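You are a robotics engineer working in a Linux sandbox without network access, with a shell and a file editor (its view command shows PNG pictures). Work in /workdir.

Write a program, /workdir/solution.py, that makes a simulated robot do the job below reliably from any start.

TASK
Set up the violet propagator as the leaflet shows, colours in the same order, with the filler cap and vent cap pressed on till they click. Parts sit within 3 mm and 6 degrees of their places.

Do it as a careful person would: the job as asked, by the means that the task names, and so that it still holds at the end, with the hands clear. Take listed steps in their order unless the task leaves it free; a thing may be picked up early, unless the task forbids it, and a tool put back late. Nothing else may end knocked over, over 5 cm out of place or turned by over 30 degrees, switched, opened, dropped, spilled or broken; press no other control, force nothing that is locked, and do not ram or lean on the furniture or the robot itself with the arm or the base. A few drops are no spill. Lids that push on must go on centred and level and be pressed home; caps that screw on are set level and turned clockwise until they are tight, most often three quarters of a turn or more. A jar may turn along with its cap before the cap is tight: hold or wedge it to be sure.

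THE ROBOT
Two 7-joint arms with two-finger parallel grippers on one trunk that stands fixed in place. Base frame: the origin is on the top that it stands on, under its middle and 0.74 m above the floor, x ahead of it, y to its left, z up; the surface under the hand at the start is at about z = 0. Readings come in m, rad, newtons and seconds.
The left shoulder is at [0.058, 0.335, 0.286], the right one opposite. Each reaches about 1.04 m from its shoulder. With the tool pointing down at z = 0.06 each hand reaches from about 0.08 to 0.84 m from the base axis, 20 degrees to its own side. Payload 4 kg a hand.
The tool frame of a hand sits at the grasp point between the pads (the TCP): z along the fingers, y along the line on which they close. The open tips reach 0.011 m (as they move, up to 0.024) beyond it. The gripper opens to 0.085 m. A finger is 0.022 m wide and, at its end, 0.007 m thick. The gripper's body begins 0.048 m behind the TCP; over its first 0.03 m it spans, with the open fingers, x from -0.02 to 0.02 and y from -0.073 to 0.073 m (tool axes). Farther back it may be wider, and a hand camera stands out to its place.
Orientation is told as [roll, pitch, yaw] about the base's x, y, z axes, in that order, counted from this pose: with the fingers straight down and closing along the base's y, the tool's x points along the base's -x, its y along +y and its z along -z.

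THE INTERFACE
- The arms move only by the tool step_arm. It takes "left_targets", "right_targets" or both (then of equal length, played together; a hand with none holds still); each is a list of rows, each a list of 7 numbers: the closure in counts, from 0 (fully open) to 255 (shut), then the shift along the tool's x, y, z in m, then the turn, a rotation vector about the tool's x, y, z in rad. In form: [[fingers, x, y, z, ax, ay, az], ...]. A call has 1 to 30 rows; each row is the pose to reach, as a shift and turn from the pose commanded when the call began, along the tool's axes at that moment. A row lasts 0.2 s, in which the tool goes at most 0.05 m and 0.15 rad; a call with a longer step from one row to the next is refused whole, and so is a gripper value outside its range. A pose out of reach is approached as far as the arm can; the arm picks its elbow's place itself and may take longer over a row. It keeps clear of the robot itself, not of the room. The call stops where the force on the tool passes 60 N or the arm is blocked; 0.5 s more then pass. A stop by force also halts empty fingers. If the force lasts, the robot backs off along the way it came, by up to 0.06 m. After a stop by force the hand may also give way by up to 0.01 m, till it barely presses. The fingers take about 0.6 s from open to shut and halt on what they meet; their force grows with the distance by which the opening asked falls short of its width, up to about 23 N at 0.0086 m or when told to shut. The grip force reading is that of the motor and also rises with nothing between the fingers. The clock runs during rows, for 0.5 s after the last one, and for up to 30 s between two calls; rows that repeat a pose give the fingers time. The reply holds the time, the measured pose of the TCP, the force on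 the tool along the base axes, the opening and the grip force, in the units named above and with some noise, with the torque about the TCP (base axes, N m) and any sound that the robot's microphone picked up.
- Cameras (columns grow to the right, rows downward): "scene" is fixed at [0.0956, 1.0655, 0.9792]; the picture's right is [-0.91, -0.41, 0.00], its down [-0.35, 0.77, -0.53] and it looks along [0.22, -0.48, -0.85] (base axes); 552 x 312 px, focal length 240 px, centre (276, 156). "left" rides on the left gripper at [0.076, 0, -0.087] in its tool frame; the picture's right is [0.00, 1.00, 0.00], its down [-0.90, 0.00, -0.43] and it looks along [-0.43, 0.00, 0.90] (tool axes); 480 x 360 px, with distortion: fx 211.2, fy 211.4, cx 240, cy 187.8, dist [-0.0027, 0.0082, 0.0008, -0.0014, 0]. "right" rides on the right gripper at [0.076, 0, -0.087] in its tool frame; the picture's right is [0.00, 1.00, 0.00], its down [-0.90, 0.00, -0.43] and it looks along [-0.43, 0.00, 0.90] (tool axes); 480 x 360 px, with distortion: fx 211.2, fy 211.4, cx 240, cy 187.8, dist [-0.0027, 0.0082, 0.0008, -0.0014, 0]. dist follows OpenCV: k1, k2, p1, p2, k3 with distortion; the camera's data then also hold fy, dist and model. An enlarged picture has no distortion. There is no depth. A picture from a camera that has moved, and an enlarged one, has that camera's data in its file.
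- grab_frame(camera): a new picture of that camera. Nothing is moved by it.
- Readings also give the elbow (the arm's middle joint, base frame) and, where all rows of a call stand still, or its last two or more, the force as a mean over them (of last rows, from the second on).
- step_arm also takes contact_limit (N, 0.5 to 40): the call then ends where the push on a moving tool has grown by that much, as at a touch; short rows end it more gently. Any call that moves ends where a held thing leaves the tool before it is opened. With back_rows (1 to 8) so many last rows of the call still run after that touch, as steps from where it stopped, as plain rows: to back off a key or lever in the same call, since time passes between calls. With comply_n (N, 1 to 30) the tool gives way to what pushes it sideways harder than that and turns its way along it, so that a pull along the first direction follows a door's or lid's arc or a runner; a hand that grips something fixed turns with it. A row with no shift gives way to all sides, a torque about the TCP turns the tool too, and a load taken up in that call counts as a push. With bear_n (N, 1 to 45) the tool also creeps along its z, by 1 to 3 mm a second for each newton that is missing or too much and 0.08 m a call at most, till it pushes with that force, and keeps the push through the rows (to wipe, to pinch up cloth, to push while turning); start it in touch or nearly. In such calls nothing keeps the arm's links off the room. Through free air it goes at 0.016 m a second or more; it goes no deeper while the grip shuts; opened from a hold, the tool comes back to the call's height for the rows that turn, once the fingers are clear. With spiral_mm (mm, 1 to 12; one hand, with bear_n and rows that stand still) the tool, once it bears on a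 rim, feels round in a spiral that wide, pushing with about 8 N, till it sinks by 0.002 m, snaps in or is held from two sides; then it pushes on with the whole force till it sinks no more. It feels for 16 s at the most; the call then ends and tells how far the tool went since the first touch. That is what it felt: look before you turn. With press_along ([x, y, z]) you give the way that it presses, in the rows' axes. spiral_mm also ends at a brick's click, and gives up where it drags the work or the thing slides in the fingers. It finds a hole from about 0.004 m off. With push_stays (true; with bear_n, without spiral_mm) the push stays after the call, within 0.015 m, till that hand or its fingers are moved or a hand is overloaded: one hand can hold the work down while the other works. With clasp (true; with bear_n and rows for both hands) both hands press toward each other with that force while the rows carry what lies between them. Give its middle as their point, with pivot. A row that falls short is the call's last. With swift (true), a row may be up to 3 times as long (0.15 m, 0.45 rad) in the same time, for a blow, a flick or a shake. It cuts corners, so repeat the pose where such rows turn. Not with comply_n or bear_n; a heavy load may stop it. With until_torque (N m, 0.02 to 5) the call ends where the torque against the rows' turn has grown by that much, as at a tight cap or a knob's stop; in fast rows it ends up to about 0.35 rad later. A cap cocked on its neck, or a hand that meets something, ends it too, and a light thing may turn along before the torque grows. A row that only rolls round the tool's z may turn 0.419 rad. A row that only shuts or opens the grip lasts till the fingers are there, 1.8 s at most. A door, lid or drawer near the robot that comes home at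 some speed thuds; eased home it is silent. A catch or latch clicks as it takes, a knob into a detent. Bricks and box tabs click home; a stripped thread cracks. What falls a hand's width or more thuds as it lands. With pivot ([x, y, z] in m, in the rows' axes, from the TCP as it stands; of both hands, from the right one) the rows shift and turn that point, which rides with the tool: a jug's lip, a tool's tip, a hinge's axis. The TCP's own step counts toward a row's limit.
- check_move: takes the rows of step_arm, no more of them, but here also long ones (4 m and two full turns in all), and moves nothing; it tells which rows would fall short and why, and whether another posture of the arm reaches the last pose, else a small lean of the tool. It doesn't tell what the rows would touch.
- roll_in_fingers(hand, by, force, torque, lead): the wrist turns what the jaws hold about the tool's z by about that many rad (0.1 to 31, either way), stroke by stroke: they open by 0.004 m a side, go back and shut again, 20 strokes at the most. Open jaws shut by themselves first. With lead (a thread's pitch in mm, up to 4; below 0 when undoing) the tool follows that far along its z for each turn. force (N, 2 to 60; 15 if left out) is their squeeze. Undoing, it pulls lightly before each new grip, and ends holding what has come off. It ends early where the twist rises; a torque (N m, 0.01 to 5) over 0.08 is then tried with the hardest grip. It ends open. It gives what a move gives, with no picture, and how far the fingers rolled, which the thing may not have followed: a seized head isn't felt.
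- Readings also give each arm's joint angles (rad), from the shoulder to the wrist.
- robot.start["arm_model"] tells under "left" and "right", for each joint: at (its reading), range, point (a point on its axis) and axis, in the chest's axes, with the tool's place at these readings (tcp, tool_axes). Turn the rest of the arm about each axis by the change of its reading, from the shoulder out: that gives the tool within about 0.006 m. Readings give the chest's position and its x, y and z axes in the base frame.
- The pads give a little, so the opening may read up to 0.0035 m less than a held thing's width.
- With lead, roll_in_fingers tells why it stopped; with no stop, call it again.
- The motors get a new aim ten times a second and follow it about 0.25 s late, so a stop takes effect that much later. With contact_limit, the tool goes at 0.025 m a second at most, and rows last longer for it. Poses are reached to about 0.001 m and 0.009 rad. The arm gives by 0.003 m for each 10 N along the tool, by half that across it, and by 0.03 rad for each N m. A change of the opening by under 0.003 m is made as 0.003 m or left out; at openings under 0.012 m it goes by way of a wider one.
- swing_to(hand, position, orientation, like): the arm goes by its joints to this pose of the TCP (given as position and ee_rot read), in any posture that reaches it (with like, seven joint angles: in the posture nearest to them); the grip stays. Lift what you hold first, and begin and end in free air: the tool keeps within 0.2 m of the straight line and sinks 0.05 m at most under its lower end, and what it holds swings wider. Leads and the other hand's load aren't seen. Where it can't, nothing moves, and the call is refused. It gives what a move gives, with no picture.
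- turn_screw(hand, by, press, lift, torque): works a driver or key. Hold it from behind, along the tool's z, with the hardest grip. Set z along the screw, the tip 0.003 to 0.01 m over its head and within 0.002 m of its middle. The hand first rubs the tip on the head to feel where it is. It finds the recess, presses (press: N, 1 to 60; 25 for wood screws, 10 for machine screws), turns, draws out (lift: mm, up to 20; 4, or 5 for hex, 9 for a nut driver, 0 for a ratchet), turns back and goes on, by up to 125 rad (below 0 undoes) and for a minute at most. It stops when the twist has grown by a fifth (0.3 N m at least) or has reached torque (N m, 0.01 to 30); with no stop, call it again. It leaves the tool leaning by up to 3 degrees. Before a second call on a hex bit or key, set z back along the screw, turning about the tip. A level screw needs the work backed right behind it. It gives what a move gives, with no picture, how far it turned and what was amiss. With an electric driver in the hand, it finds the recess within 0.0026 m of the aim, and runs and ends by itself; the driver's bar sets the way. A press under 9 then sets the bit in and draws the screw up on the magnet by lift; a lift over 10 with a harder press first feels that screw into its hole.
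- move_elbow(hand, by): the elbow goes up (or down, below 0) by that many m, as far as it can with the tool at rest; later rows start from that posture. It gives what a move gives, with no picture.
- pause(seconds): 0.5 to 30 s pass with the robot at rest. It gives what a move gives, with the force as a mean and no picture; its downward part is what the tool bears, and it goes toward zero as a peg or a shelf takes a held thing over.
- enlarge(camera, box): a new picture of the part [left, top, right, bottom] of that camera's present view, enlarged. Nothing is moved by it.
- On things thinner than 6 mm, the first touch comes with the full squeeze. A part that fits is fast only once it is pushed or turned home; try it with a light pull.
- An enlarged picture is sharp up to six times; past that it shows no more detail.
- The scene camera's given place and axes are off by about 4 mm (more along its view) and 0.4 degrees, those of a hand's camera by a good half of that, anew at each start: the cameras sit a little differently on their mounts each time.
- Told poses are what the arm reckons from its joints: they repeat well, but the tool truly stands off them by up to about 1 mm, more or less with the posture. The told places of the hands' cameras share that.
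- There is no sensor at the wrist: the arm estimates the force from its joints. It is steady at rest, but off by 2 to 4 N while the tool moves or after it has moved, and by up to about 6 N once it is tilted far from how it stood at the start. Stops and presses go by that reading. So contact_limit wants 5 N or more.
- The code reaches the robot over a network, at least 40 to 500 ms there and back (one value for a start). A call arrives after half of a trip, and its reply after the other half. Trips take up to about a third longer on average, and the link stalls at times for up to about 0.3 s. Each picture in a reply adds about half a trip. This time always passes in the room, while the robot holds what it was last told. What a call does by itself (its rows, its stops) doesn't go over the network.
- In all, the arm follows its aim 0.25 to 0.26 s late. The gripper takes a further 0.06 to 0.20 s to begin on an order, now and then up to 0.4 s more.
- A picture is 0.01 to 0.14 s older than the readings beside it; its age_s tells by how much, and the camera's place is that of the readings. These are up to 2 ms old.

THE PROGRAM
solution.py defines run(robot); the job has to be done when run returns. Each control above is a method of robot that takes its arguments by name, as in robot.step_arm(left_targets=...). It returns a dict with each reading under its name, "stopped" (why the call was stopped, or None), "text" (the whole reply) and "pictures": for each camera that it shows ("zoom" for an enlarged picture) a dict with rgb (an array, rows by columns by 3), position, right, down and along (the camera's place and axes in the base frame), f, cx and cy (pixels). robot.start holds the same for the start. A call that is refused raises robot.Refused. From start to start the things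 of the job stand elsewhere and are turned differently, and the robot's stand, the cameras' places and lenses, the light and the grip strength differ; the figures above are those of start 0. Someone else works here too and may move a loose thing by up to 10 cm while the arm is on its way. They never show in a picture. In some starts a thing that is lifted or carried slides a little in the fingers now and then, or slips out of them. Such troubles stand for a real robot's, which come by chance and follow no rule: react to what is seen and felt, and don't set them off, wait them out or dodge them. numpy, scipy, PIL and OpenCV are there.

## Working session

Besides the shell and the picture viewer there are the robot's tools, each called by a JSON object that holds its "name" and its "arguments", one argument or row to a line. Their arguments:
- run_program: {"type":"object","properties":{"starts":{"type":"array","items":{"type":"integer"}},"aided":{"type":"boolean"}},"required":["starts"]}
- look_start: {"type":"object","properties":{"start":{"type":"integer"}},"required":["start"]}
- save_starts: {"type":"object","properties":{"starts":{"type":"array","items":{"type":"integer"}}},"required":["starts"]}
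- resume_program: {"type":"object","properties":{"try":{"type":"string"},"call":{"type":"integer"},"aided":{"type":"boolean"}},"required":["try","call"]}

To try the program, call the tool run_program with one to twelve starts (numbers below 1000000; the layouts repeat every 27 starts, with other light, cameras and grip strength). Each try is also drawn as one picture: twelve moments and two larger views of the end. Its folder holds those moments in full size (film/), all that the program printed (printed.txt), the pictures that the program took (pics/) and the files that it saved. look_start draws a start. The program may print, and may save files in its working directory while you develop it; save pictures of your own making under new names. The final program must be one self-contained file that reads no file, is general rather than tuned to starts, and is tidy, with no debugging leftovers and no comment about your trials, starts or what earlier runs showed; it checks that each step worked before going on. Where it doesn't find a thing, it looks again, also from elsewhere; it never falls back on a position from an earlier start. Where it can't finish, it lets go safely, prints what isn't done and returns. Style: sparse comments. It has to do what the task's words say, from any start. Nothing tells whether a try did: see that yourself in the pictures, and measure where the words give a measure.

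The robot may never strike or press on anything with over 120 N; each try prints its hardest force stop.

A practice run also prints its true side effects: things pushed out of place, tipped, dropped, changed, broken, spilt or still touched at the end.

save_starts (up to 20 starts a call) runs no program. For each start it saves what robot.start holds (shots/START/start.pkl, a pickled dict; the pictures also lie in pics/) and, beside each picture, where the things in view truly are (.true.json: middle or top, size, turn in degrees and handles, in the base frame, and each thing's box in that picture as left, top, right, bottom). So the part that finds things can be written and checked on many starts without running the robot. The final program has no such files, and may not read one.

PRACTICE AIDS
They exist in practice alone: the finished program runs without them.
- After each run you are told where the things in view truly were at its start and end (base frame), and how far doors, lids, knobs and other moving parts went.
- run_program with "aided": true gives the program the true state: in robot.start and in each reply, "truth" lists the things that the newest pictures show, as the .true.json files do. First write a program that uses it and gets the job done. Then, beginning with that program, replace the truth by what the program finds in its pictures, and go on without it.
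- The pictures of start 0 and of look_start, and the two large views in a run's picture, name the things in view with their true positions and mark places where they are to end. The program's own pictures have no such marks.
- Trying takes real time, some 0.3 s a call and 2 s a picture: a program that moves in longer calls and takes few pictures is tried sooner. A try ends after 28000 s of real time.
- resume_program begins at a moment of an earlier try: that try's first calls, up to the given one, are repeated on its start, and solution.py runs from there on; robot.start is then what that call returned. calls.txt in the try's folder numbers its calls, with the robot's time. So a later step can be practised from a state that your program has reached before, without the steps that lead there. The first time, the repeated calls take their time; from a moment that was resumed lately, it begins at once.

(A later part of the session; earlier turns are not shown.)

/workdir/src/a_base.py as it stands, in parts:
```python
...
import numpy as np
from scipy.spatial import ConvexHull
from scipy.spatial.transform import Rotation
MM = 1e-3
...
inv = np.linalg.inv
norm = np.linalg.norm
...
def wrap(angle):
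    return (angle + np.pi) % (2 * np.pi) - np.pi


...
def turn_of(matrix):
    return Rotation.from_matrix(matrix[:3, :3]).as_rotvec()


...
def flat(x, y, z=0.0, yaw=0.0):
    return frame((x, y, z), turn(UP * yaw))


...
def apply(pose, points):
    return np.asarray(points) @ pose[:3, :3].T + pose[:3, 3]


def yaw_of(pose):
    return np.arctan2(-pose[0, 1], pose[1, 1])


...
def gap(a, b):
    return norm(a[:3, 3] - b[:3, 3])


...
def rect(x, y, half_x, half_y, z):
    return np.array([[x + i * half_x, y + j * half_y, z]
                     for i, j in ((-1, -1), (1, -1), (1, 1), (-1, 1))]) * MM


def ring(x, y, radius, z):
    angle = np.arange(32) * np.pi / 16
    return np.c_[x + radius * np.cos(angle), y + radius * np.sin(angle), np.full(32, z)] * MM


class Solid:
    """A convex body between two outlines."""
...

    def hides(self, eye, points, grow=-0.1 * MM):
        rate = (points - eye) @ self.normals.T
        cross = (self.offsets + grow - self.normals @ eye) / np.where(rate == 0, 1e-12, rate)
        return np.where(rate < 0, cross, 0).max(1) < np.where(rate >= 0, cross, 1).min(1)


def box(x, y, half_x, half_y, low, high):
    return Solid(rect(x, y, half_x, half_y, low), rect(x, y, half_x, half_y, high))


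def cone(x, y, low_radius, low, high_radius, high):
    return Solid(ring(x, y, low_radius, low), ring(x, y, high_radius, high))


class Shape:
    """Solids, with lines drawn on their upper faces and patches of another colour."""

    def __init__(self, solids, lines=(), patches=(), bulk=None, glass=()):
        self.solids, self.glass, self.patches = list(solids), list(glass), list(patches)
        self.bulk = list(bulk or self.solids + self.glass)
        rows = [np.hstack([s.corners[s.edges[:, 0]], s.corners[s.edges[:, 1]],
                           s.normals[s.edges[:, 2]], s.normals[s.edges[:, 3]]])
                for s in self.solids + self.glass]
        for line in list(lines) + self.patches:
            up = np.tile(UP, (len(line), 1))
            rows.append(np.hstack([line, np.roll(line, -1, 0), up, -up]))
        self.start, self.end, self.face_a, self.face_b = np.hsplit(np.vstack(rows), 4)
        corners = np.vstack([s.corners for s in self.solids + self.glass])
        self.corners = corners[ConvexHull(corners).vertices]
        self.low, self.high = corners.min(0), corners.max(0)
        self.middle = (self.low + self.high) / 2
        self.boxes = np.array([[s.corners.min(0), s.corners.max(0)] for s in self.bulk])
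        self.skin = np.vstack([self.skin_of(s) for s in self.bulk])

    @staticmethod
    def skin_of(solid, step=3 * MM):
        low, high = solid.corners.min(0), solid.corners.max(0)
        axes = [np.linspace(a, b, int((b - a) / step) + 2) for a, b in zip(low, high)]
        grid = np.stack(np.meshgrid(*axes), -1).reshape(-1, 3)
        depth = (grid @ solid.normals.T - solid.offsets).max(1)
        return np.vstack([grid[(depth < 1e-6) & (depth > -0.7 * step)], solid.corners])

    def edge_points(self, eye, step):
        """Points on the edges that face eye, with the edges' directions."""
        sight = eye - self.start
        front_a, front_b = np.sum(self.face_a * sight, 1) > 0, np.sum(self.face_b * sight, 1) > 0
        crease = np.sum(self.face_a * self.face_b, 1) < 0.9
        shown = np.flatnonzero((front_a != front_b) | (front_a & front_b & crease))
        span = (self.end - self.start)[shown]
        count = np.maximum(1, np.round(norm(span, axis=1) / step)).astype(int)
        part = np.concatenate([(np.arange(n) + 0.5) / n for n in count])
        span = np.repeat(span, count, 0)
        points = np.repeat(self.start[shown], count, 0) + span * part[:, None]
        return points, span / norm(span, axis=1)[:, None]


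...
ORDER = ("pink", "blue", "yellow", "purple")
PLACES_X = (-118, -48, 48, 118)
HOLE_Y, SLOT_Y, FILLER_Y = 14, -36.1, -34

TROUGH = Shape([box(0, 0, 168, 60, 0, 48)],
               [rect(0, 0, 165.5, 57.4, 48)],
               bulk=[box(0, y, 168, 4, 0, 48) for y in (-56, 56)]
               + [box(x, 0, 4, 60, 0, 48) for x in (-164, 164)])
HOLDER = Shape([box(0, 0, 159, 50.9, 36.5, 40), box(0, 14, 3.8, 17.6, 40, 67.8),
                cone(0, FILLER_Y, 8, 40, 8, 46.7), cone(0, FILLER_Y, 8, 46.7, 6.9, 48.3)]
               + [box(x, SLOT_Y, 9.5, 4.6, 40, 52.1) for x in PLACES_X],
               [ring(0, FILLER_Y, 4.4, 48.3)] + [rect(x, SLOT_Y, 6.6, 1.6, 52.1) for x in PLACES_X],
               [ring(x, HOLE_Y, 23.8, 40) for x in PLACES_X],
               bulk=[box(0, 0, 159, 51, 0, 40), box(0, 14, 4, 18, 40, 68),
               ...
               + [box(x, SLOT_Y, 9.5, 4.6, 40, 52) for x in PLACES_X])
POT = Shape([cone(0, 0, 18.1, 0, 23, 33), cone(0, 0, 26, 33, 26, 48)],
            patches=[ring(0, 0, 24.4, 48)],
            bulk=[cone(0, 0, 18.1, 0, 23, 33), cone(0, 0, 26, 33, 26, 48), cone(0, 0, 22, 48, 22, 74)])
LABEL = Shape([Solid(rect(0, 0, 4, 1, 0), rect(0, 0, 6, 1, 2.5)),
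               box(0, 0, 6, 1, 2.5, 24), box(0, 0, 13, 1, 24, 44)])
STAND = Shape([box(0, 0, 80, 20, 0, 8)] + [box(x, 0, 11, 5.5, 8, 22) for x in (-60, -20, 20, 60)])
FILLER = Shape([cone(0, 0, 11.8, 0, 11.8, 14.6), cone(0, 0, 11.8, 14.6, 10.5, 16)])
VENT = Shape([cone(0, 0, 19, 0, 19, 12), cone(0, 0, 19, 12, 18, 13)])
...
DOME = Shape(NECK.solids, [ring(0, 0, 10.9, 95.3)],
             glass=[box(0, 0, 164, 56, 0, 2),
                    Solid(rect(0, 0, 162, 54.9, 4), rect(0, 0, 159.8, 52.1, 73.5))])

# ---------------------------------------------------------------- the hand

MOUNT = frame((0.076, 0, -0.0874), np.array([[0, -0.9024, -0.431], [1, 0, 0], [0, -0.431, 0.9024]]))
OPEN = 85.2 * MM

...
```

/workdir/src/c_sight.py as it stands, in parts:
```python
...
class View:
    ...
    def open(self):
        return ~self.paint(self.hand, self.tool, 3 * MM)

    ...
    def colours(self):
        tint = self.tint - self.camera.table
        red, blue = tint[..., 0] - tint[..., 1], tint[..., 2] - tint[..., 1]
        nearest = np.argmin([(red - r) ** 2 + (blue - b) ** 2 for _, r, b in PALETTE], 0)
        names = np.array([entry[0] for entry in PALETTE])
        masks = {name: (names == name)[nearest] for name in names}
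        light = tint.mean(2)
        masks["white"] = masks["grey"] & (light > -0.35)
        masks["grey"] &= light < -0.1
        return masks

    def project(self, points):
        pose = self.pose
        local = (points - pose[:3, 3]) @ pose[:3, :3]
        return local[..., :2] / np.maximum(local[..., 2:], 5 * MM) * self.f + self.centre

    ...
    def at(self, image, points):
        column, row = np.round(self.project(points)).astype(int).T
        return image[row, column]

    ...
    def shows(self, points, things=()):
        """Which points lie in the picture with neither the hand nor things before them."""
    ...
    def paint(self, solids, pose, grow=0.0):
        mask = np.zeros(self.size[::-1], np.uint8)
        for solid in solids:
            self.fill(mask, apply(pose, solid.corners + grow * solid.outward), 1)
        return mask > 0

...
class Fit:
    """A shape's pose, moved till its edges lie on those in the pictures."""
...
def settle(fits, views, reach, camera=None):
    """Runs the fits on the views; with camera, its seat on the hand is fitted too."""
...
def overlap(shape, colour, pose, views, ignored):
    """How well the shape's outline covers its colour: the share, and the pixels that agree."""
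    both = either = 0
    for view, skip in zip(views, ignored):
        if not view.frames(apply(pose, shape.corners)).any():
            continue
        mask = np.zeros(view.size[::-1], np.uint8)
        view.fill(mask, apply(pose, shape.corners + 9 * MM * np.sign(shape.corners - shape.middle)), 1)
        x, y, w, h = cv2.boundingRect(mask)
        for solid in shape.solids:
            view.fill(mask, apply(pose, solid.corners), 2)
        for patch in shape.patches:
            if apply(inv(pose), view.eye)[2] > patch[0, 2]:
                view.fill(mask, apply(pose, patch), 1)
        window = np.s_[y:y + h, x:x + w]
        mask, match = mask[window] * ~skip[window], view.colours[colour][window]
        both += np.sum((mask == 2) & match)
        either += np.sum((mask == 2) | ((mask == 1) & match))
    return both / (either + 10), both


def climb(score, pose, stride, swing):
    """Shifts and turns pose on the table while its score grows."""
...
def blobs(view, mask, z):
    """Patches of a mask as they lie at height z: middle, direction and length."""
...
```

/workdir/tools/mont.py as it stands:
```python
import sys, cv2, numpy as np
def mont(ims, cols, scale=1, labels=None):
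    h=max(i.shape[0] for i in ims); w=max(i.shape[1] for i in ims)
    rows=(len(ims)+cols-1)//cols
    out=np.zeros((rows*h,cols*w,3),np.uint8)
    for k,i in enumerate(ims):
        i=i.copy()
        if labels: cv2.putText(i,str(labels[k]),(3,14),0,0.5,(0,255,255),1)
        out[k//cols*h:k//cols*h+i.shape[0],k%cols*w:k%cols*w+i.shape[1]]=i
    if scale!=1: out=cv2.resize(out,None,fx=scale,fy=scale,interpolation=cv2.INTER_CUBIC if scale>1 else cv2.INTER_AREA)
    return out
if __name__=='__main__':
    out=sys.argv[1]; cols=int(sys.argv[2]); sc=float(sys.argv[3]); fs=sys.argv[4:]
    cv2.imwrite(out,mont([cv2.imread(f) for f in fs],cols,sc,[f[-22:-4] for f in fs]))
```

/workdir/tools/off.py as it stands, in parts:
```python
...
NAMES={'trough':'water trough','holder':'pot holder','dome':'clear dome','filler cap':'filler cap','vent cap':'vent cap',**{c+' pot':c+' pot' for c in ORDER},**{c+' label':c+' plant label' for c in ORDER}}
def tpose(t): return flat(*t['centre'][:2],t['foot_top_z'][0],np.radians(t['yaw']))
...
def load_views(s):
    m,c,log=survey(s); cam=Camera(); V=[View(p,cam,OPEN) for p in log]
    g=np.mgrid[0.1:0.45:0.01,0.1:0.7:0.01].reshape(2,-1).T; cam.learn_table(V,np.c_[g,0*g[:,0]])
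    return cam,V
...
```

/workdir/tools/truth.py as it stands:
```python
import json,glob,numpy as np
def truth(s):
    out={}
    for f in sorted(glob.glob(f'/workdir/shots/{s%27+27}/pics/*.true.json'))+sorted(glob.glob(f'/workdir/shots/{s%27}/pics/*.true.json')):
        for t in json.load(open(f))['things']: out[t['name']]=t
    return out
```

View /workdir/v/a.png

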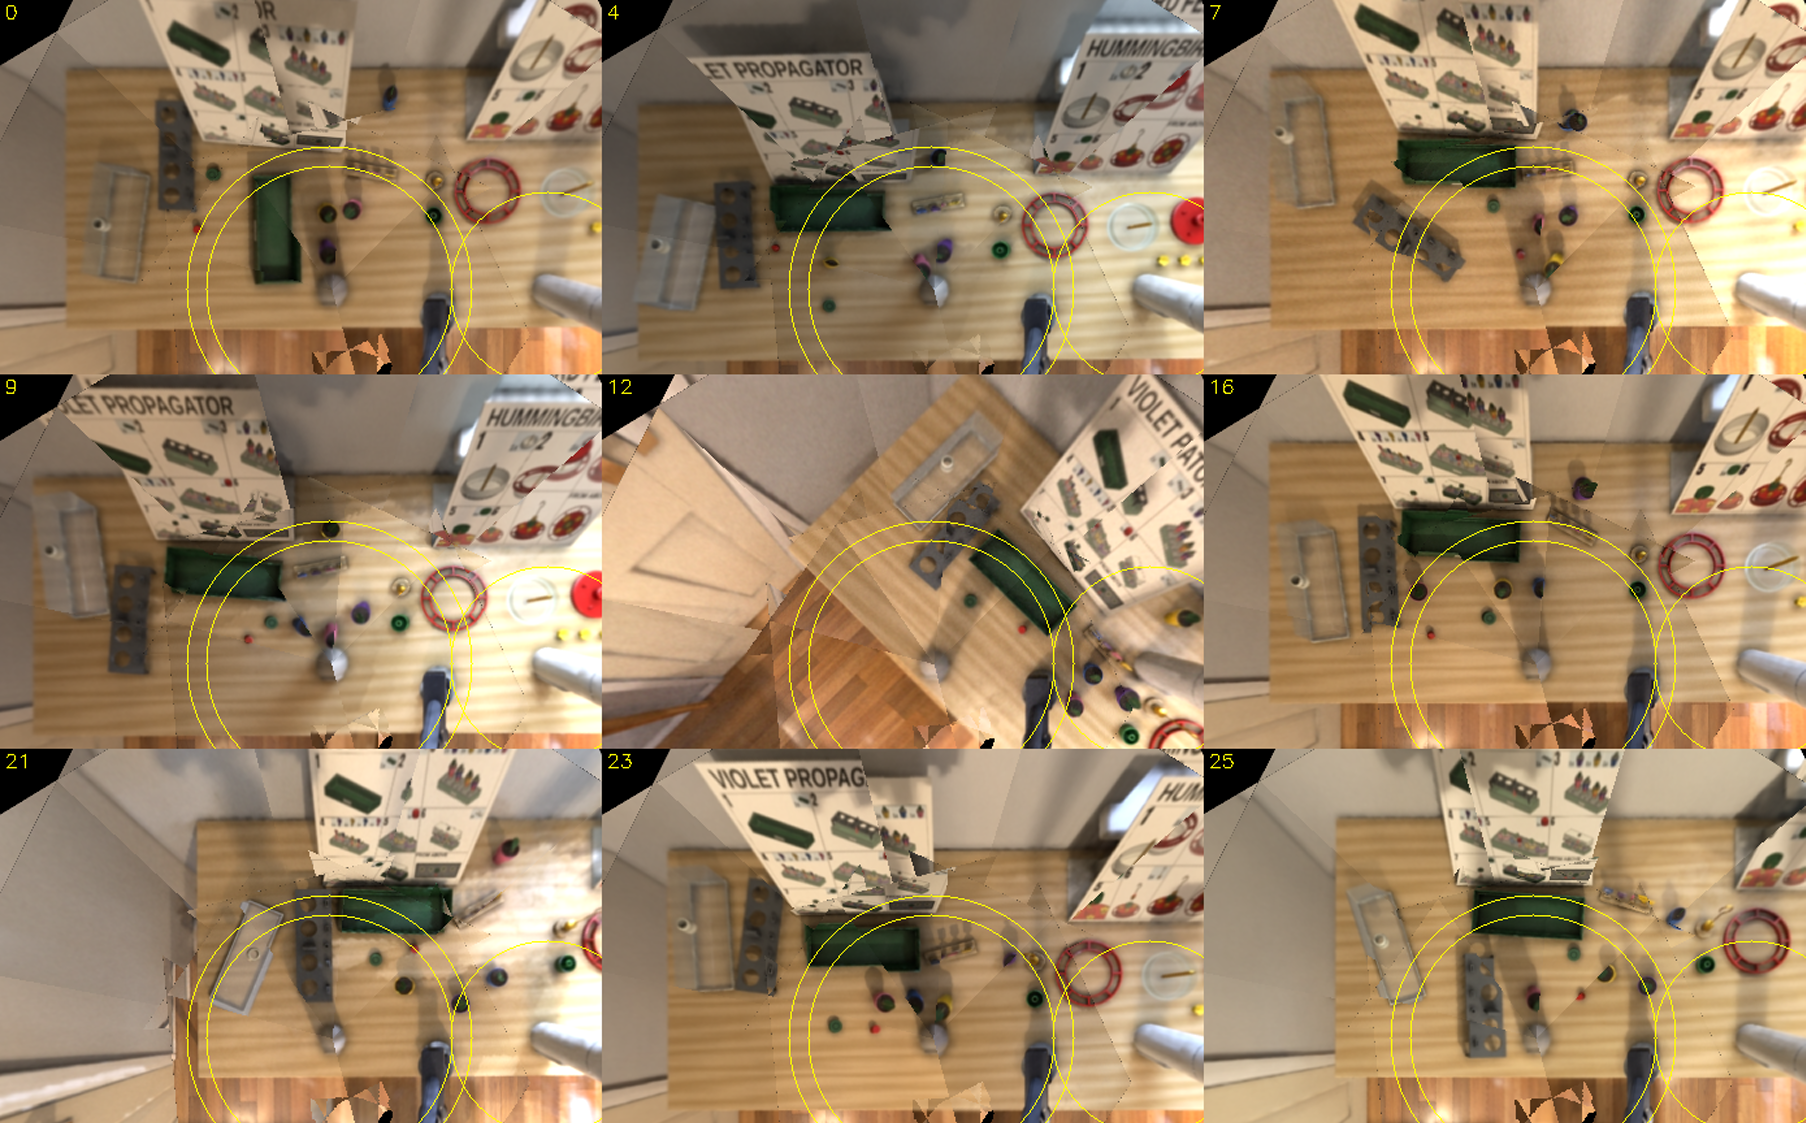

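```bash
cd /workdir && python3 - <<'E'
s=open('src/a_base.py').read()
s=s.replace("def __init__(self, solids, lines=(), patches=(), bulk=None, glass=()):","def __init__(self, solids, lines=(), patches=(), bulk=None, glass=(), cover=None):")
s=s.replace("        self.bulk = list(bulk or self.solids + self.glass)\n","        self.bulk = list(bulk or self.solids + self.glass)\n        self.cover = list(cover or self.solids)\n")
s=s.replace('''TROUGH = Shape([box(0, 0, 168, 60, 0, 48)],
               [rect(0, 0, 165.5, 57.4, 48)],
               bulk=[box(0, y, 168, 4, 0, 48) for y in (-56, 56)]
               + [box(x, 0, 4, 60, 0, 48) for x in (-164, 164)])''','''WALLS = ([box(0, y, 168, 1.4, 0, 48) for y in (-58.6, 58.6)]
         + [box(x, 0, 1.4, 60, 0, 48) for x in (-166.6, 166.6)])
TROUGH = Shape([box(0, 0, 168, 60, 0, 48)], [rect(0, 0, 165.5, 57.4, 48)], bulk=WALLS, cover=WALLS)''')
s=s.replace('''POT = Shape([cone(0, 0, 18.1, 0, 23, 33), cone(0, 0, 26, 33, 26, 48)],
            patches=[ring(0, 0, 24.4, 48)],
            bulk=[cone(0, 0, 18.1, 0, 23, 33), cone(0, 0, 26, 33, 26, 48), cone(0, 0, 22, 48, 22, 74)])''','''PLANTED = [cone(0, 0, 18.1, 0, 23, 33), cone(0, 0, 26, 33, 26, 48), cone(0, 0, 22, 48, 22, 74)]
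POT = Shape(PLANTED[:2], patches=[ring(0, 0, 24.4, 48)], bulk=PLANTED, cover=PLANTED)''')
s=s.replace('''        self.middle = (self.low + self.high) / 2
''','''        self.middle, self.length = (self.low + self.high) / 2, max(self.high - self.low)
''')
s=s.replace('''

# ---------------------------------------------------------------- the hand
''','''LEAN = np.tan(0.468)


# ---------------------------------------------------------------- the hand
''')
open('src/a_base.py','w').write(s)
E
cat > src/d_scene.py <<'E'


# ---------------------------------------------------------------- the things on the table

STANDING = (0.03, 0.03, 1.5 * MM, 0.004, 0.004, 0.3)


class Thing:
    def __init__(self, name, shape, colour, foot=0.0, round=False):
        self.name, self.shape, self.colour, self.foot, self.round = name, shape, colour, foot, round
        self.pose = None

    @property
    def middle(self):
        return apply(self.pose, self.shape.middle)


def colour_share(shape, colour, pose, views, blockers):
    """The share of a shape's visible surface that has its colour."""
    hits = []
    for view in views:
        eye = apply(inv(pose), view.eye)
        points = shape.surface
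        for patch in shape.patches:
            centre = patch.mean(0)
            crossing = points + (eye - points) * ((centre[2] - points[:, 2]) / (eye[2] - points[:, 2]))[:, None]
            points = points[norm(crossing - centre, axis=1) > norm(patch[0] - centre)]
        points = apply(pose, points)
        points = points[view.shows(points, [(shape.solids, pose, -0.3 * MM)] + blockers)]
        hits += list(view.at(view.colours[colour], points))
    return np.sum(hits) / max(len(hits), 8)


def rim_search(views, skip, centre, radius, half_x, half_y):
    """Poses at which a pale outline of this size lies on the table, the best first."""
    cell = 3 * MM
    count = int(radius / cell)
    axis = np.arange(-count, count + 1) * cell
    grid = np.stack([*np.meshgrid(axis + centre[0], axis + centre[1]), np.full((len(axis),) * 2, cell / 2)], -1)
    total, weight = np.zeros((2, len(axis), len(axis)), np.float32)
    for view, hidden in zip(views, skip):
        pixels = view.project(grid).astype(np.float32)
        pale = cv2.remap(view.tint[..., 2] - view.tint[..., 0] * 0.8, pixels, None, cv2.INTER_LINEAR)
        ridge = cv2.morphologyEx(cv2.GaussianBlur(pale, (0, 0), 0.8), cv2.MORPH_TOPHAT, np.ones((7, 7)))
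        shown = cv2.erode(cv2.remap(1 - hidden.astype(np.float32), pixels, None, cv2.INTER_NEAREST), np.ones((5, 5)))
        shown /= norm(grid - view.eye, axis=2) ** 3
        total += np.minimum(ridge, 0.15) * shown
        weight += shown
    ridge = total / (weight + 1e-6)
    ridge -= cv2.blur(ridge, (9, 9)) * (weight > 0)
    a, b, found = round(half_x / cell), round(half_y / cell), []
    for degrees in range(0, 180, 2):
        rotation = cv2.getRotationMatrix2D((count, count), degrees, 1)
        turned = cv2.warpAffine(ridge, rotation, ridge.shape)
        long = cv2.dilate(cv2.blur(turned, (a, 1)), np.ones((3, 1)))
        short = cv2.dilate(cv2.blur(turned, (1, 2 * b)), np.ones((1, 3)))
        sides = [np.roll(long, (j * b, i * a // 2), (0, 1)) for i in (-1, 1) for j in (-1, 1)]
        sides += [np.roll(short, i * a, 1) for i in (-1, 1)]
        score = sum(np.sqrt(np.maximum(side, 0)) for side in sides)
        _, best, _, where = cv2.minMaxLoc(score)
        x, y = (cv2.invertAffineTransform(rotation) @ (*where, 1) - count) * cell + centre[:2]
        found.append((best, flat(x, y, 0, np.radians(degrees))))
    return sorted(found, key=lambda entry: -entry[0])


def raised_points(views):
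    """Points above the table that two pictures agree on."""
    sift, features, points = cv2.SIFT_create(contrastThreshold=0.02), [], [np.zeros((0, 3))]
    for view in views:
        grey = cv2.normalize(view.tint.mean(2), None, 0, 255, cv2.NORM_MINMAX, cv2.CV_8U)
        spots, marks = sift.detectAndCompute(grey, view.open.astype(np.uint8))
        if len(spots) > 2:
            rays = np.c_[(cv2.KeyPoint_convert(spots) - view.centre) / view.f, np.ones(len(spots))]
            features.append((view.eye, (rays / norm(rays, axis=1)[:, None]) @ view.pose[:3, :3].T, marks))
    for (eye_a, rays_a, marks_a), (eye_b, rays_b, marks_b) in itertools.combinations(features, 2):
        pairs = np.array([(m.queryIdx, m.trainIdx) for m, n in cv2.BFMatcher().knnMatch(marks_a, marks_b, 2)
                          if m.distance < 0.8 * n.distance], int).reshape(-1, 2)
        a, b = rays_a[pairs[:, 0]], rays_b[pairs[:, 1]]
        normal = np.cross(a, b)
        sine = norm(normal, axis=1) + 1e-9
        far = np.sum(np.cross(eye_b - eye_a, b) * normal, 1) / sine ** 2
        met = (np.abs(normal @ (eye_b - eye_a)) / sine < 4 * MM) & (sine > 0.12) & (far > 0.1) & (far < 1.0)
        points.append((eye_a + a * far[:, None])[met])
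    points = np.vstack(points)
    return points[(points[:, 2] > 0.02) & (points[:, 2] < 0.28)]


def leaflets_among(points):
    """Leaning sheets through the points: the pose of each foot's middle, and its half width."""
    found = []
    while len(points) > 12:
        best = np.zeros(len(points), bool)
        for yaw in np.radians(np.arange(360)):
            depth = points @ (-np.sin(yaw), np.cos(yaw), -LEAN)
            near = np.abs(depth[:, None] - depth[::1 + len(depth) // 60]) < 7 * MM
            if near.sum(0).max() > best.sum():
                best, best_yaw = near[:, near.sum(0).argmax()], yaw
        along = points @ (np.cos(best_yaw), np.sin(best_yaw), 0)
        window = best & (np.abs(along - along[best, None] - 0.2) < 0.21)
        best = window[window.sum(1).argmax()]
        if best.sum() < 12 or np.ptp(points[best, 2]) < 0.08:
            break
        depth = points @ (-np.sin(best_yaw), np.cos(best_yaw), -LEAN)
        slope, offset = np.polyfit(along[best], depth[best], 1)
        low, high = along[best].min(), along[best].max()
        middle = (low + high) / 2
        pose = flat(0, 0, 0, best_yaw) @ flat(middle, offset + slope * middle, 0, slope)
        found.append((pose, np.clip(0.41 - (high - low) / 2, 0.21, 0.26)))
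        points = points[np.abs(apply(inv(pose), points)[:, 0]) > 0.25]
    return found


class Scene:
    def __init__(self):
        things = [Thing("trough", TROUGH, "green"), Thing("holder", HOLDER, "grey"),
                  Thing("filler cap", FILLER, "red", round=True), Thing("vent cap", VENT, "green", round=True)]
        things += [Thing(f"{colour} pot", POT, colour, round=True) for colour in ORDER]
        things += [Thing(f"{colour} label", LABEL, colour, 8 * MM) for colour in ORDER]
        self.things = {thing.name: thing for thing in things + [Thing("dome", DOME, None)]}
        self.leaflets, self.clutter = [], np.zeros((0, 3))

    def __getitem__(self, name):
        return self.things[name]

    def others(self, *left_out):
        return [thing for thing in self.things.values() if thing.pose is not None and thing not in left_out]

    def blockers(self, thing, pose):
        return [(other.shape.cover, other.pose, 0.3 * MM) for other in self.others(thing)
                if gap(other.pose, pose) < (other.shape.length + thing.shape.length) / 2 + 0.15]

    def fit(self, thing, pose, views, reach, give=STANDING):
        fit = Fit(thing.shape, pose, give, self.blockers(thing, pose))
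        settle([fit], views, reach)
        fit.colour = colour_share(thing.shape, thing.colour, fit.pose, views, fit.blockers) if thing.colour else 1
        return fit

    def taken(self, view, thing):
        """The pixels that the hand, a leaflet or another thing like this one accounts for."""
        mask = ~view.open
        for pose, half in self.leaflets:
            mask |= view.paint([sheet(half)], pose)
        for other in self.others(thing):
            if thing.colour in (other.colour, None) or other.shape is POT and thing.colour in ("green", "grey"):
                mask |= view.paint(other.shape.cover + other.shape.solids, other.pose, 3 * MM)
        return mask

    def search(self, thing, views, centre, radius):
        """Likely poses of a thing that stands within radius of centre: (score, pose), the best first."""
        shape, skip = thing.shape, [self.taken(view, thing) for view in views]
        if shape is DOME:
            return rim_search(views, skip, centre, radius + 0.18, 162 * MM, 54 * MM)[:1]
        starts = []
        for view, hidden in zip(views, skip):
            for middle, yaw, length in blobs(view, view.colours[thing.colour] & ~hidden, thing.foot + 0.75 * shape.high[2]):
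                pose = flat(*middle, thing.foot, yaw)
                if (0.25 < length / shape.length < 2.4 and norm(middle - centre[:2]) < radius + shape.length / 2
                        and all(gap(pose, other) > 8 * MM for other in starts)):
                    starts.append(pose)

        def score(pose):
            return overlap(shape, thing.colour, pose, views, skip)

        starts = sorted(starts, key=score, reverse=True)[:4]
        if shape in (HOLDER, LABEL):
            turns = (0, np.pi) if shape is HOLDER else (0, 1.05, 2.1)
            starts = [pose @ flat(0, 0, 0, angle) for pose in starts for angle in turns]
        swing = 0 if thing.round else 3 / shape.length
        found = [climb(score, pose, min(shape.length / 5, 0.03), swing) for pose in starts]
        return sorted(found, key=lambda entry: -entry[0])
E
python3 - <<'E'
s=open('/workdir/src/a_base.py').read()
s=s.replace('''LEAN = np.tan(0.468)
''','''LEAN = np.tan(0.468)


def sheet(half):
    """A leaflet with its prop, from the middle of its foot."""
    return Solid(rect(0, 96.5, half / MM, 96.5, 0), rect(0, 163, half / MM, 30, 265))
''')
s=s.replace('''        self.skin = np.vstack([self.skin_of(s) for s in self.bulk])
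''','''        self.skin = np.vstack([s.surface(3 * MM) for s in self.bulk])
        self.surface = np.vstack([s.surface(self.length / 25) for s in self.solids])
''')
a=s.index("    @staticmethod\n    def skin_of"); b=s.index("    def edge_points")
s=s[:a]+s[b:]
s=s.replace('''    def hides(self, eye, points, grow=-0.1 * MM):''','''    def surface(self, step):
        low, high = self.corners.min(0), self.corners.max(0)
        axes = [np.linspace(a, b, int((b - a) / step) + 2) for a, b in zip(low, high)]
        grid = np.stack(np.meshgrid(*axes), -1).reshape(-1, 3)
        depths = grid @ self.normals.T - self.offsets
        depth = depths.max(1)
        return (grid - self.normals[depths.argmax(1)] * depth[:, None])[(depth < 1e-6) & (depth > -0.9 * step)]

    def hides(self, eye, points, grow):''')
open('/workdir/src/a_base.py','w').write(s)
s=open('/workdir/src/c_sight.py').read()
s=s.replace("    return both / (either + 10), both\n","    return both / (either + 10)\n").replace("covers its colour: the share, and the pixels that agree.","covers its colour, from 0 to 1.")
open('/workdir/src/c_sight.py','w').write(s)
E
cat > tools/t_find.py <<'E'
exec(open('/workdir/tools/off.py').read())
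import time
for s in map(int,sys.argv[1:]):
    cam,V=load_views(s); T=truth(s); S=Scene(); t0=time.time()
    pts=raised_points(V); S.leaflets=leaflets_among(pts)
    print('==',s,'pts',len(pts),[(p[:2,3].round(3),np.degrees(yaw_of(p)).round(1),h.round(3)) for p,h in S.leaflets],'%.1fs'%(time.time()-t0))
    if 'propagator leaflet' in T: print('   true',(tpose(T['propagator leaflet'])@flat(0,-.0965))[:2,3].round(3),T['propagator leaflet']['yaw'])
    for n,th in S.things.items():
        t0=time.time(); f=S.search(th,V,np.array([.3,.35,0]),.85)
        if not f: print('  ',n,'none'); continue
        fit=S.fit(th,f[0][1],V,6*MM); th.pose=fit.pose
        e=''
        if NAMES[n] in T:
            P=tpose(T[NAMES[n]]); e=f'{gap(P,f[0][1])/MM:.0f} {((fit.pose-P)[:3,3]/MM).round(1)} '+('' if th.round else '%.1f'%np.degrees(wrap(2*(yaw_of(fit.pose)-yaw_of(P)))/2 if n!='holder' else wrap(yaw_of(fit.pose)-yaw_of(P))))
        alt=[x[0] for x in f if gap(x[1],f[0][1])>.02 or (n=='holder' and abs(wrap(yaw_of(x[1])-yaw_of(f[0][1])))>1)]
        print(f'   {n:13s} iou {f[0][0]:.2f} alt {max(alt+[0]):.2f} sup {fit.support:.2f} col {fit.colour:.2f} err {e} {time.time()-t0:.1f}s')
E
python3 tools/t_find.py 0 4
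```

```text
== 0 pts 340 [(array([0.502, 0.501]), np.float64(-94.3), np.float64(0.21)), (array([ 0.521, -0.285]), np.float64(-90.5), np.float64(0.219))] 0.4s
   true [0.5   0.513] -94.0
   trough        iou 0.90 alt 0.00 sup 0.72 col 0.77 err 2 [ 1.7  2.5 -1.8] -0.1 0.5s
   holder        iou 0.95 alt 0.87 sup 0.20 col 0.59 err 547 [ 509.3 -192.3    0. ] 69.1 1.8s
   filler cap    iou 0.80 alt 0.23 sup 0.80 col 0.83 err 2 [ 0.2  1.2 -0.7]  0.3s
   vent cap      iou 0.77 alt 0.61 sup 0.68 col 0.73 err 1 [ 1.5  1.8 -1. ]  0.3s
   pink pot      iou 0.42 alt 0.00 sup 0.68 col 0.81 err 2 [-0.1  0.5 -0.6]  0.4s
   blue pot      iou 0.63 alt 0.00 sup 0.71 col 0.62 err 6 [3.3 0.2 0.9]  0.3s
   yellow pot    iou 0.54 alt 0.28 sup 0.69 col 0.62 err 3 [-1.8  1.3 -2. ]  0.4s
   purple pot    iou 0.60 alt 0.00 sup 0.78 col 0.64 err 2 [ 0.2  0.8 -1.1]  0.3s
   pink label    iou 0.51 alt 0.22 sup 0.59 col 0.71 err 1 [ 2.3 -0.9  1.2] 7.9 0.7s
   blue label    iou 0.21 alt 0.15 sup 0.48 col 0.80 err 214 [ 184.  -116.3   -1.3] -79.9 0.6s
   yellow label  iou 0.52 alt 0.44 sup 0.49 col 0.59 err 136 [ -17.3 -130.    -2.6] 52.2 0.5s
   purple label  iou 0.27 alt 0.00 sup 0.55 col 0.23 err 2 [ 1.8 -0.5  1.1] -6.2 0.3s
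   dome          iou 1.22 alt 0.00 sup 0.57 col 1.00 err 6 [1.3 2.  3.1] 1.7 1.3s
== 4 pts 451 [(array([0.391, 0.618]), np.float64(-88.3), np.float64(0.211)), (array([ 0.428, -0.179]), np.float64(-91.6), np.float64(0.215))] 0.5s
   true [0.39  0.612] -89.0
   trough        iou 0.93 alt 0.00 sup 0.69 col 0.81 err 2 [-2.3  0.8 -2.7] 0.1 0.6s
   holder        iou 0.80 alt 0.67 sup 0.67 col 0.71 err 5 [-2.  -2.4 -1.4] 0.0 1.5s
   filler cap    iou 0.83 alt 0.47 sup 0.80 col 0.85 err 3 [-2.8 -2.1 -0.9]  0.3s
   vent cap      iou 0.70 alt 0.62 sup 0.87 col 0.55 err 2 [ 0.4 -0.4  0.2]  0.3s
   pink pot      iou 0.52 alt 0.19 sup 0.71 col 0.79 err 2 [-2.  -1.1  0.7]  0.3s
   blue pot      iou 0.41 alt 0.18 sup 0.71 col 0.43 err 6 [-2.6  2.5  1.2]  0.3s
   yellow pot    iou 0.38 alt 0.37 sup 0.41 col 0.35 err 1029 [-5.0000e-01 -1.0247e+03 -2.0000e-01]  0.3s
   purple pot    iou 0.56 alt 0.00 sup 0.88 col 0.57 err 4 [-1.5  1.8  0.8]  0.3s
   pink label    iou 0.53 alt 0.26 sup 0.59 col 0.57 err 2 [1.3 0.  0.4] -11.9 0.8s
   blue label    iou 0.35 alt 0.20 sup 0.46 col 0.26 err 519 [-386.5 -352.5   -0. ] 70.4 0.4s
   yellow label  iou 0.62 alt 0.50 sup 0.69 col 0.59 err 738 [-182.4 -717.4   -0. ] 67.8 0.5s
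   purple label  iou 0.22 alt 0.00 sup 0.53 col 0.22 err 3 [-0.9  0.5  2.5] -8.2 0.2s
   dome          iou 0.77 alt 0.00 sup 0.63 col 1.00 err 8 [-2.1 -0.7  0.4] 0.1 1.2s
```

```bash
cd /workdir && python3 - <<'E'
s=open('/workdir/src/d_scene.py').read()
a=s.index("    def search(self, thing, views, centre, radius):")
s=s[:a]+'''    def search(self, thing, views, centre, radius):
        """Fits of a thing that stands within radius of centre, the likeliest first."""
        shape, skip = thing.shape, [self.taken(view, thing) for view in views]
        if shape is DOME:
            found = rim_search(views, skip, centre, radius + 0.18, 162 * MM, 54 * MM)[:1]
        else:
            starts, z = [], thing.foot + 0.75 * shape.high[2]
            for view, hidden in zip(views, skip):
                for middle, yaw, length in blobs(view, view.colours[thing.colour] & ~hidden, z):
                    pose = flat(*middle, thing.foot, yaw)
                    if (0.25 < length / shape.length < 2.4 and norm(middle - centre[:2]) < radius + shape.length / 2
                            and all(gap(pose, other) > 8 * MM for other in starts)):
                        starts.append(pose)
            turns = {HOLDER: (0, np.pi), LABEL: (0, 1.05, 2.1)}.get(shape, (0,))
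            starts = [pose @ flat(0, 0, 0, angle) for pose in starts for angle in turns]
            found = best_covers(shape, thing.colour, starts, views, skip, not thing.round)
        fits = []
        for score, pose in found:
            fits.append(self.fit(thing, pose, views, 6 * MM))
            fits[-1].score = score * fits[-1].support ** 2 * fits[-1].colour
        return sorted(fits, key=lambda fit: -fit.score)

    def search_labels(self, views, centre, radius):
        """Finds the labels as the row in which their stand holds them."""
        skip, starts = [], []
        for view in views:
            skip.append(~view.open)
            for pot in self.others():
                if pot.shape is POT:
                    skip[-1] |= view.paint(POT.cover, pot.pose, 3 * MM)
            spots = [middle for colour in ORDER
                     for middle, _, length in blobs(view, view.colours[colour] & ~skip[-1], 0.045)
                     if length < 0.05 and norm(middle - centre[:2]) < radius]
            for a, b in itertools.combinations(spots, 2):
                steps = round(norm(b - a) / 0.04)
                if 1 <= steps <= 3:
                    pose = flat(*(a + b) / 2, 8 * MM, np.arctan2(*(b - a)[::-1]))
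                    starts += [pose @ flat(0.04 * (k - (3 - steps) / 2), 0) for k in range(4 - steps)]
        for _, row in best_covers(ROW, "label", starts, views, skip, True)[:1]:
            places = [row @ flat(x * MM, 0) for x in STAND_X]
            scores = [[overlap(LABEL, colour, place, views, skip) for colour in ORDER] for place in places]
            for k, j in zip(*linear_sum_assignment(scores, maximize=True)):
                self[f"{ORDER[j]} label"].pose = places[k] if np.sum(np.max(scores, 1) > 0.08) > 2 else None
'''
s=s.replace('''def rim_search(''','''def best_covers(shape, colour, starts, views, skip, turning):
    """Distinct poses at which the shape covers its colour best, with their scores."""
    def score(pose):
        return overlap(shape, colour, pose, views, skip)

    swing, kept = 3 / shape.length * turning, []
    found = [climb(score, pose, min(shape.length / 5, 0.03), swing)
             for pose in sorted(starts, key=score, reverse=True)[:8]]
    for value, pose in sorted(found, key=lambda entry: -entry[0]):
        if all(gap(pose, other) > 0.01 or turning and np.cos(yaw_of(pose) - yaw_of(other)) < 0.9 for _, other in kept):
            kept.append((value, pose))
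    return kept[:3]


def rim_search(''')
open('/workdir/src/d_scene.py','w').write(s)
s=open('/workdir/src/a_base.py').read()
s=s.replace("from scipy.spatial import","from scipy.optimize import linear_sum_assignment\nfrom scipy.spatial import")
s=s.replace('''STAND = Shape([box(0, 0, 80, 20, 0, 8)] + [box(x, 0, 11, 5.5, 8, 22) for x in (-60, -20, 20, 60)])''','''ROW = Shape([box(x, 0, 13, 1.5, 24, 44) for x in STAND_X])
STAND = Shape([box(0, 0, 80, 20, 0, 8)] + [box(x, 0, 11, 5.5, 8, 22) for x in STAND_X])''')
s=s.replace("PLACES_X = (-118, -48, 48, 118)\n","PLACES_X, STAND_X = (-118, -48, 48, 118), (-60, -20, 20, 60)\n")
open('/workdir/src/a_base.py','w').write(s)
s=open('/workdir/src/c_sight.py').read()
s=s.replace('''        light = tint.mean(2)
''','''        masks["label"] = np.any([masks[name] for name in ORDER], 0)
        light = tint.mean(2)
''')
open('/workdir/src/c_sight.py','w').write(s)
E
cat > tools/t_find.py <<'E'
exec(open('/workdir/tools/off.py').read())
import time
def err(th,T):
    if NAMES[th.name] not in T: return '?'
    P=tpose(T[NAMES[th.name]]); d=yaw_of(th.pose)-yaw_of(P)
    return f'{((th.pose-P)[:3,3]/MM).round(1)}'+('' if th.round else ' %.1f'%np.degrees(wrap(2*d)/2 if th.name!='holder' else wrap(d)))
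for s in map(int,sys.argv[1:]):
    cam,V=load_views(s); T=truth(s); S=Scene(); t0=time.time(); C=np.array([.3,.35,0])
    pts=raised_points(V); S.leaflets=leaflets_among(pts)
    print('==',s,'pts',len(pts),[(p[:2,3].round(3).tolist(),round(float(np.degrees(yaw_of(p))),1),round(float(h),3)) for p,h in S.leaflets],end=' ')
    print((tpose(T['propagator leaflet'])@flat(0,-.0965))[:2,3].round(3) if 'propagator leaflet' in T else '')
    for n,th in S.things.items():
        if th.shape is LABEL: continue
        f=S.search(th,V,C,.85)
        if not f: print('  ',n,'none'); continue
        th.pose=f[0].pose
        if n=='holder':
            fs=settle([Fit(S[k].shape,S[k].pose,(.03,.03,.2*MM,.001,.001,.3)) for k in ('trough','holder')],V,4*MM,cam)
            for k,x in zip(('trough','holder'),fs): S[k].pose=x.pose
            print('   fix',(cam.fix[:3,3]/MM).round(1),(turn_of(cam.fix)*1e3).round(1),[round(x.support,2) for x in fs],err(S['trough'],T))
        alt=[x.score for x in f[1:] if gap(x.pose,th.pose)>.02 or n=='holder']
        e=err(th,T)
        if max(alt+[0])>.4*f[0].score or e=='?' or gap(th.pose,tpose(T[NAMES[n]]))>3.5*MM: print(f'   {n:11s} {f[0].score:.2f}/{max(alt+[0]):.2f} sup {f[0].support:.2f} col {f[0].colour:.2f} {e}')
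    S.search_labels(V,C,.85)
    print('   labels',[err(S[c+' label'],T) if S[c+' label'].pose is not None else None for c in ORDER],'%.0fs'%(time.time()-t0))
E
python3 tools/t_find.py 0 4 7 9 12 16 21 23 24 25
```

```text
== 0 pts 340 [([0.502, 0.501], -94.3, 0.21), ([0.521, -0.285], -90.5, 0.219)] [0.5   0.513]
   trough      0.36/0.00 sup 0.72 col 0.77 [ 1.7  2.5 -1.8] -0.1
   fix [ 1.2  0.3 -2.4] [0.2 3.4 0.6] [np.float64(0.78), np.float64(0.64)] [ 1.1  0.8 -1.9] -0.3
   vent cap    0.30/0.16 sup 0.74 col 0.71 [ 2.2 -0.3 -0.6]
   dome        0.50/0.00 sup 0.64 col 1.00 [3.5 0.5 2.3] 0.5
   labels ['[ 0.4 -1.4  0. ] -0.1', '[ 0.1 -1.4  0. ] -0.1', '[ 0.1 -0.9  0. ] -0.1', '[ 1.8 -0.9  0. ] -0.1'] 9s
== 4 pts 451 [([0.391, 0.618], -88.3, 0.211), ([0.428, -0.179], -91.6, 0.215)] [0.39  0.612]
   trough      0.36/0.04 sup 0.69 col 0.81 [-2.3  0.8 -2.7] 0.1
   fix [-1.  -2.1 -5.1] [1.6 1.8 2. ] [np.float64(0.81), np.float64(0.68)] [ 0.5  3.  -2.7] 0.5
   filler cap  0.65/0.04 sup 0.90 col 0.91 [-0.8  3.3 -3.1]
   vent cap    0.37/0.28 sup 0.93 col 0.59 [-0.3  2.8 -3. ]
   yellow pot  0.12/0.02 sup 0.73 col 0.58 [-0.7  2.6 -2.3]
   dome        0.32/0.00 sup 0.64 col 1.00 [-0.5  5.4  1.2] 0.2
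   labels ['[1.4 1.3 0. ] 0.5', '[0.3 1.2 0. ] 0.5', '[2.  1.9 0. ] 0.5', '[1.8 1.8 0. ] 0.5'] 9s
== 7 pts 348 [([0.538, 0.55], -91.7, 0.217), ([0.528, -0.275], -90.3, 0.21)] [0.534 0.537]
   trough      0.45/0.07 sup 0.74 col 0.87 [ 0.7  3.  -2.4] 0.7
   fix [ 0.9 -1.9 -2.1] [-2.2  3.9  1.7] [np.float64(0.8), np.float64(0.76)] [ 2.4  1.5 -2.3] 0.1
   filler cap  0.26/0.04 sup 0.86 col 0.63 [ 2.9 -0.9 -2.1]
   vent cap    0.45/0.16 sup 0.91 col 0.69 [ 2.4  1.3 -2.3]
   blue pot    0.28/0.00 sup 0.90 col 0.58 [ 3.8 -0.  -0.1]
   dome        0.61/0.00 sup 0.67 col 1.00 [4.9 4.9 0.5] 0.1
   labels ['[2.1 1.8 0. ] -0.7', '[2.4 2.3 0. ] -0.7', '[1.5 2.  0. ] -0.7', '[3.7 1.6 0. ] -0.7'] 10s
== 9 pts 379 [([0.449, 0.675], -91.4, 0.219), ([0.431, -0.186], -91.0, 0.215)] [0.44  0.653]
   trough      0.33/0.02 sup 0.66 col 0.84 [ 0.7  4.9 -6.1] -0.4
   fix [ 2.1 -2.6 -3. ] [-5.7  0.1 -0.5] [np.float64(0.77), np.float64(0.64)] [ 1.8  4.2 -5.9] -0.4
   holder      0.14/0.00 sup 0.58 col 0.62 [ 2.3  5.9 -4.6] 0.3
   filler cap  0.29/0.04 sup 0.85 col 0.66 [ 0.9  3.5 -5.5]
   vent cap    0.26/0.24 sup 0.65 col 0.98 [  -4.5 -405.2    4.1]
   dome        0.40/0.00 sup 0.65 col 1.00 [-0.3  7.   0.5] 0.2
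   labels ['[-198.5 -716.5    0. ] -13.0', '[-183.8 -875.5    0. ] -13.0', '[-205.8 -637.5    0. ] -13.0', '[-190.1 -795.5    0. ] -13.0'] 9s
== 12 pts 221 [([0.376, -0.065], -139.0, 0.221)] [ 0.371 -0.064]
   trough      0.34/0.01 sup 0.69 col 0.79 [-3.  -2.7  0.4] -0.1
   fix [-2.  -0.7 -0.7] [ 1.3  0.2 -0.2] [np.float64(0.71), np.float64(0.73)] [-1.2 -2.2  0.2] -0.0
   vent cap    0.26/0.25 sup 0.63 col 0.99 [-414.8 -482.6   -0.6]
   pink pot    0.28/0.01 sup 0.85 col 0.70 [-4.5 -1.9 -2. ]
   blue pot    0.23/0.00 sup 0.87 col 0.52 [-2.9 -2.1 -0.2]
   yellow pot  0.22/0.01 sup 0.69 col 0.62 [-1.7 -4.7  0.9]
   purple pot  0.32/0.01 sup 0.82 col 0.63 [-3.2 -3.   0.3]
   labels ['?', '?', '?', '?'] 8s
== 16 pts 339 [([0.538, 0.557], -90.5, 0.211), ([0.521, -0.268], -91.0, 0.223)] 
   fix [ 1.4  0.3 -0.5] [ 0.7 -1.   0.9] [np.float64(0.84), np.float64(0.71)] [ 2.3 -0.7 -1.1] -0.8
   labels ['[-0.1 -2.2  0. ] 0.1', '[ 0.6 -2.1  0. ] 0.1', '[ 0.6 -2.2  0. ] 0.1', '[ 1.3 -3.1  0. ] 0.1'] 9s
== 21 pts 379 [([0.533, 0.159], -87.8, 0.211)] [0.534 0.15 ]
   trough      0.34/0.00 sup 0.68 col 0.81 [-1.5  5.7  0.7] 0.2
   fix [ 1.9 -3.1 -4.4] [-0.9 -2.4  3.2] [np.float64(0.74), np.float64(0.72)] [1.5 2.4 0.5] -0.2
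   filler cap  0.37/0.00 sup 0.86 col 0.67 [0.8 2.  3.7]
   vent cap    0.30/0.27 sup 0.85 col 0.57 [0.4 1.  0.9]
   labels [None, None, None, None] 8s
== 23 pts 474 [([0.445, 0.536], -88.7, 0.218), ([0.418, -0.26], -91.8, 0.237)] 
   fix [-1.3 -2.4 -0.5] [-2.2  0.3 -3.7] [np.float64(0.77), np.float64(0.69)] [-0.7  2.9 -0.2] 0.4
   holder      0.30/0.06 sup 0.68 col 0.72 [-1.5  4.  -0.2] 0.4
   vent cap    0.30/0.16 sup 0.83 col 0.58 [-0.9  2.  -0.3]
   dome        0.60/0.00 sup 0.68 col 1.00 [-0.5  6.8  1.7] 0.4
   labels ['[0.3 2.1 0. ] -1.2', '[2.3 2.8 0. ] -1.2', '[-0.2  2.2  0. ] -1.2', '[1.8 2.9 0. ] -1.2'] 9s
== 24 pts 335 [([0.439, 0.548], -90.6, 0.212), ([0.421, -0.291], -92.7, 0.214)] [0.434 0.55 ]
   fix [ 0.9 -0.6 -3.1] [ 1.5 -1.8 -2.2] [np.float64(0.76), np.float64(0.74)] [ 2.4 -0.1 -2.9] 0.5
   filler cap  0.44/0.07 sup 0.82 col 0.82 ?
   vent cap    0.24/0.20 sup 0.77 col 0.58 [ 3.   0.4 -3.8]
   blue pot    0.05/0.00 sup 0.57 col 0.36 [ 1.9 -2.8  1.1]
   yellow pot  0.13/0.01 sup 0.63 col 0.53 [ 2.1 -3.8 -0.7]
   purple pot  0.14/0.00 sup 0.76 col 0.55 [ 2.9 -1.7 -1.1]
   dome        0.45/0.00 sup 0.60 col 1.00 [ 3.8 10.1  1.1] 0.7
   labels ['[ 3.2 -1.4  0. ] -0.1', '[ 3.3 -1.7  0. ] -0.1', '[ 3.7 -1.2  0. ] -0.1', '[ 4.8 -1.5  0. ] -0.1'] 9s
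== 25 pts 529 [([0.53, 0.356], -90.5, 0.21), ([0.512, -0.427], -91.1, 0.26)] [0.53  0.367]
   fix [-0.  -0.4  0.1] [ 0.4 -0.9 -2.9] [np.float64(0.75), np.float64(0.73)] [0.1 0.8 0.6] 0.3
   vent cap    0.42/0.21 sup 0.88 col 0.68 [-0.  -0.1 -0.1]
   labels ['[-1.1  0.2  0. ] 0.0', '[-0.1  0.1  0. ] 0.0', '[-1.1 -0.3  0. ] 0.0', '[ 0.9 -0.4  0. ] 0.0'] 9s
```

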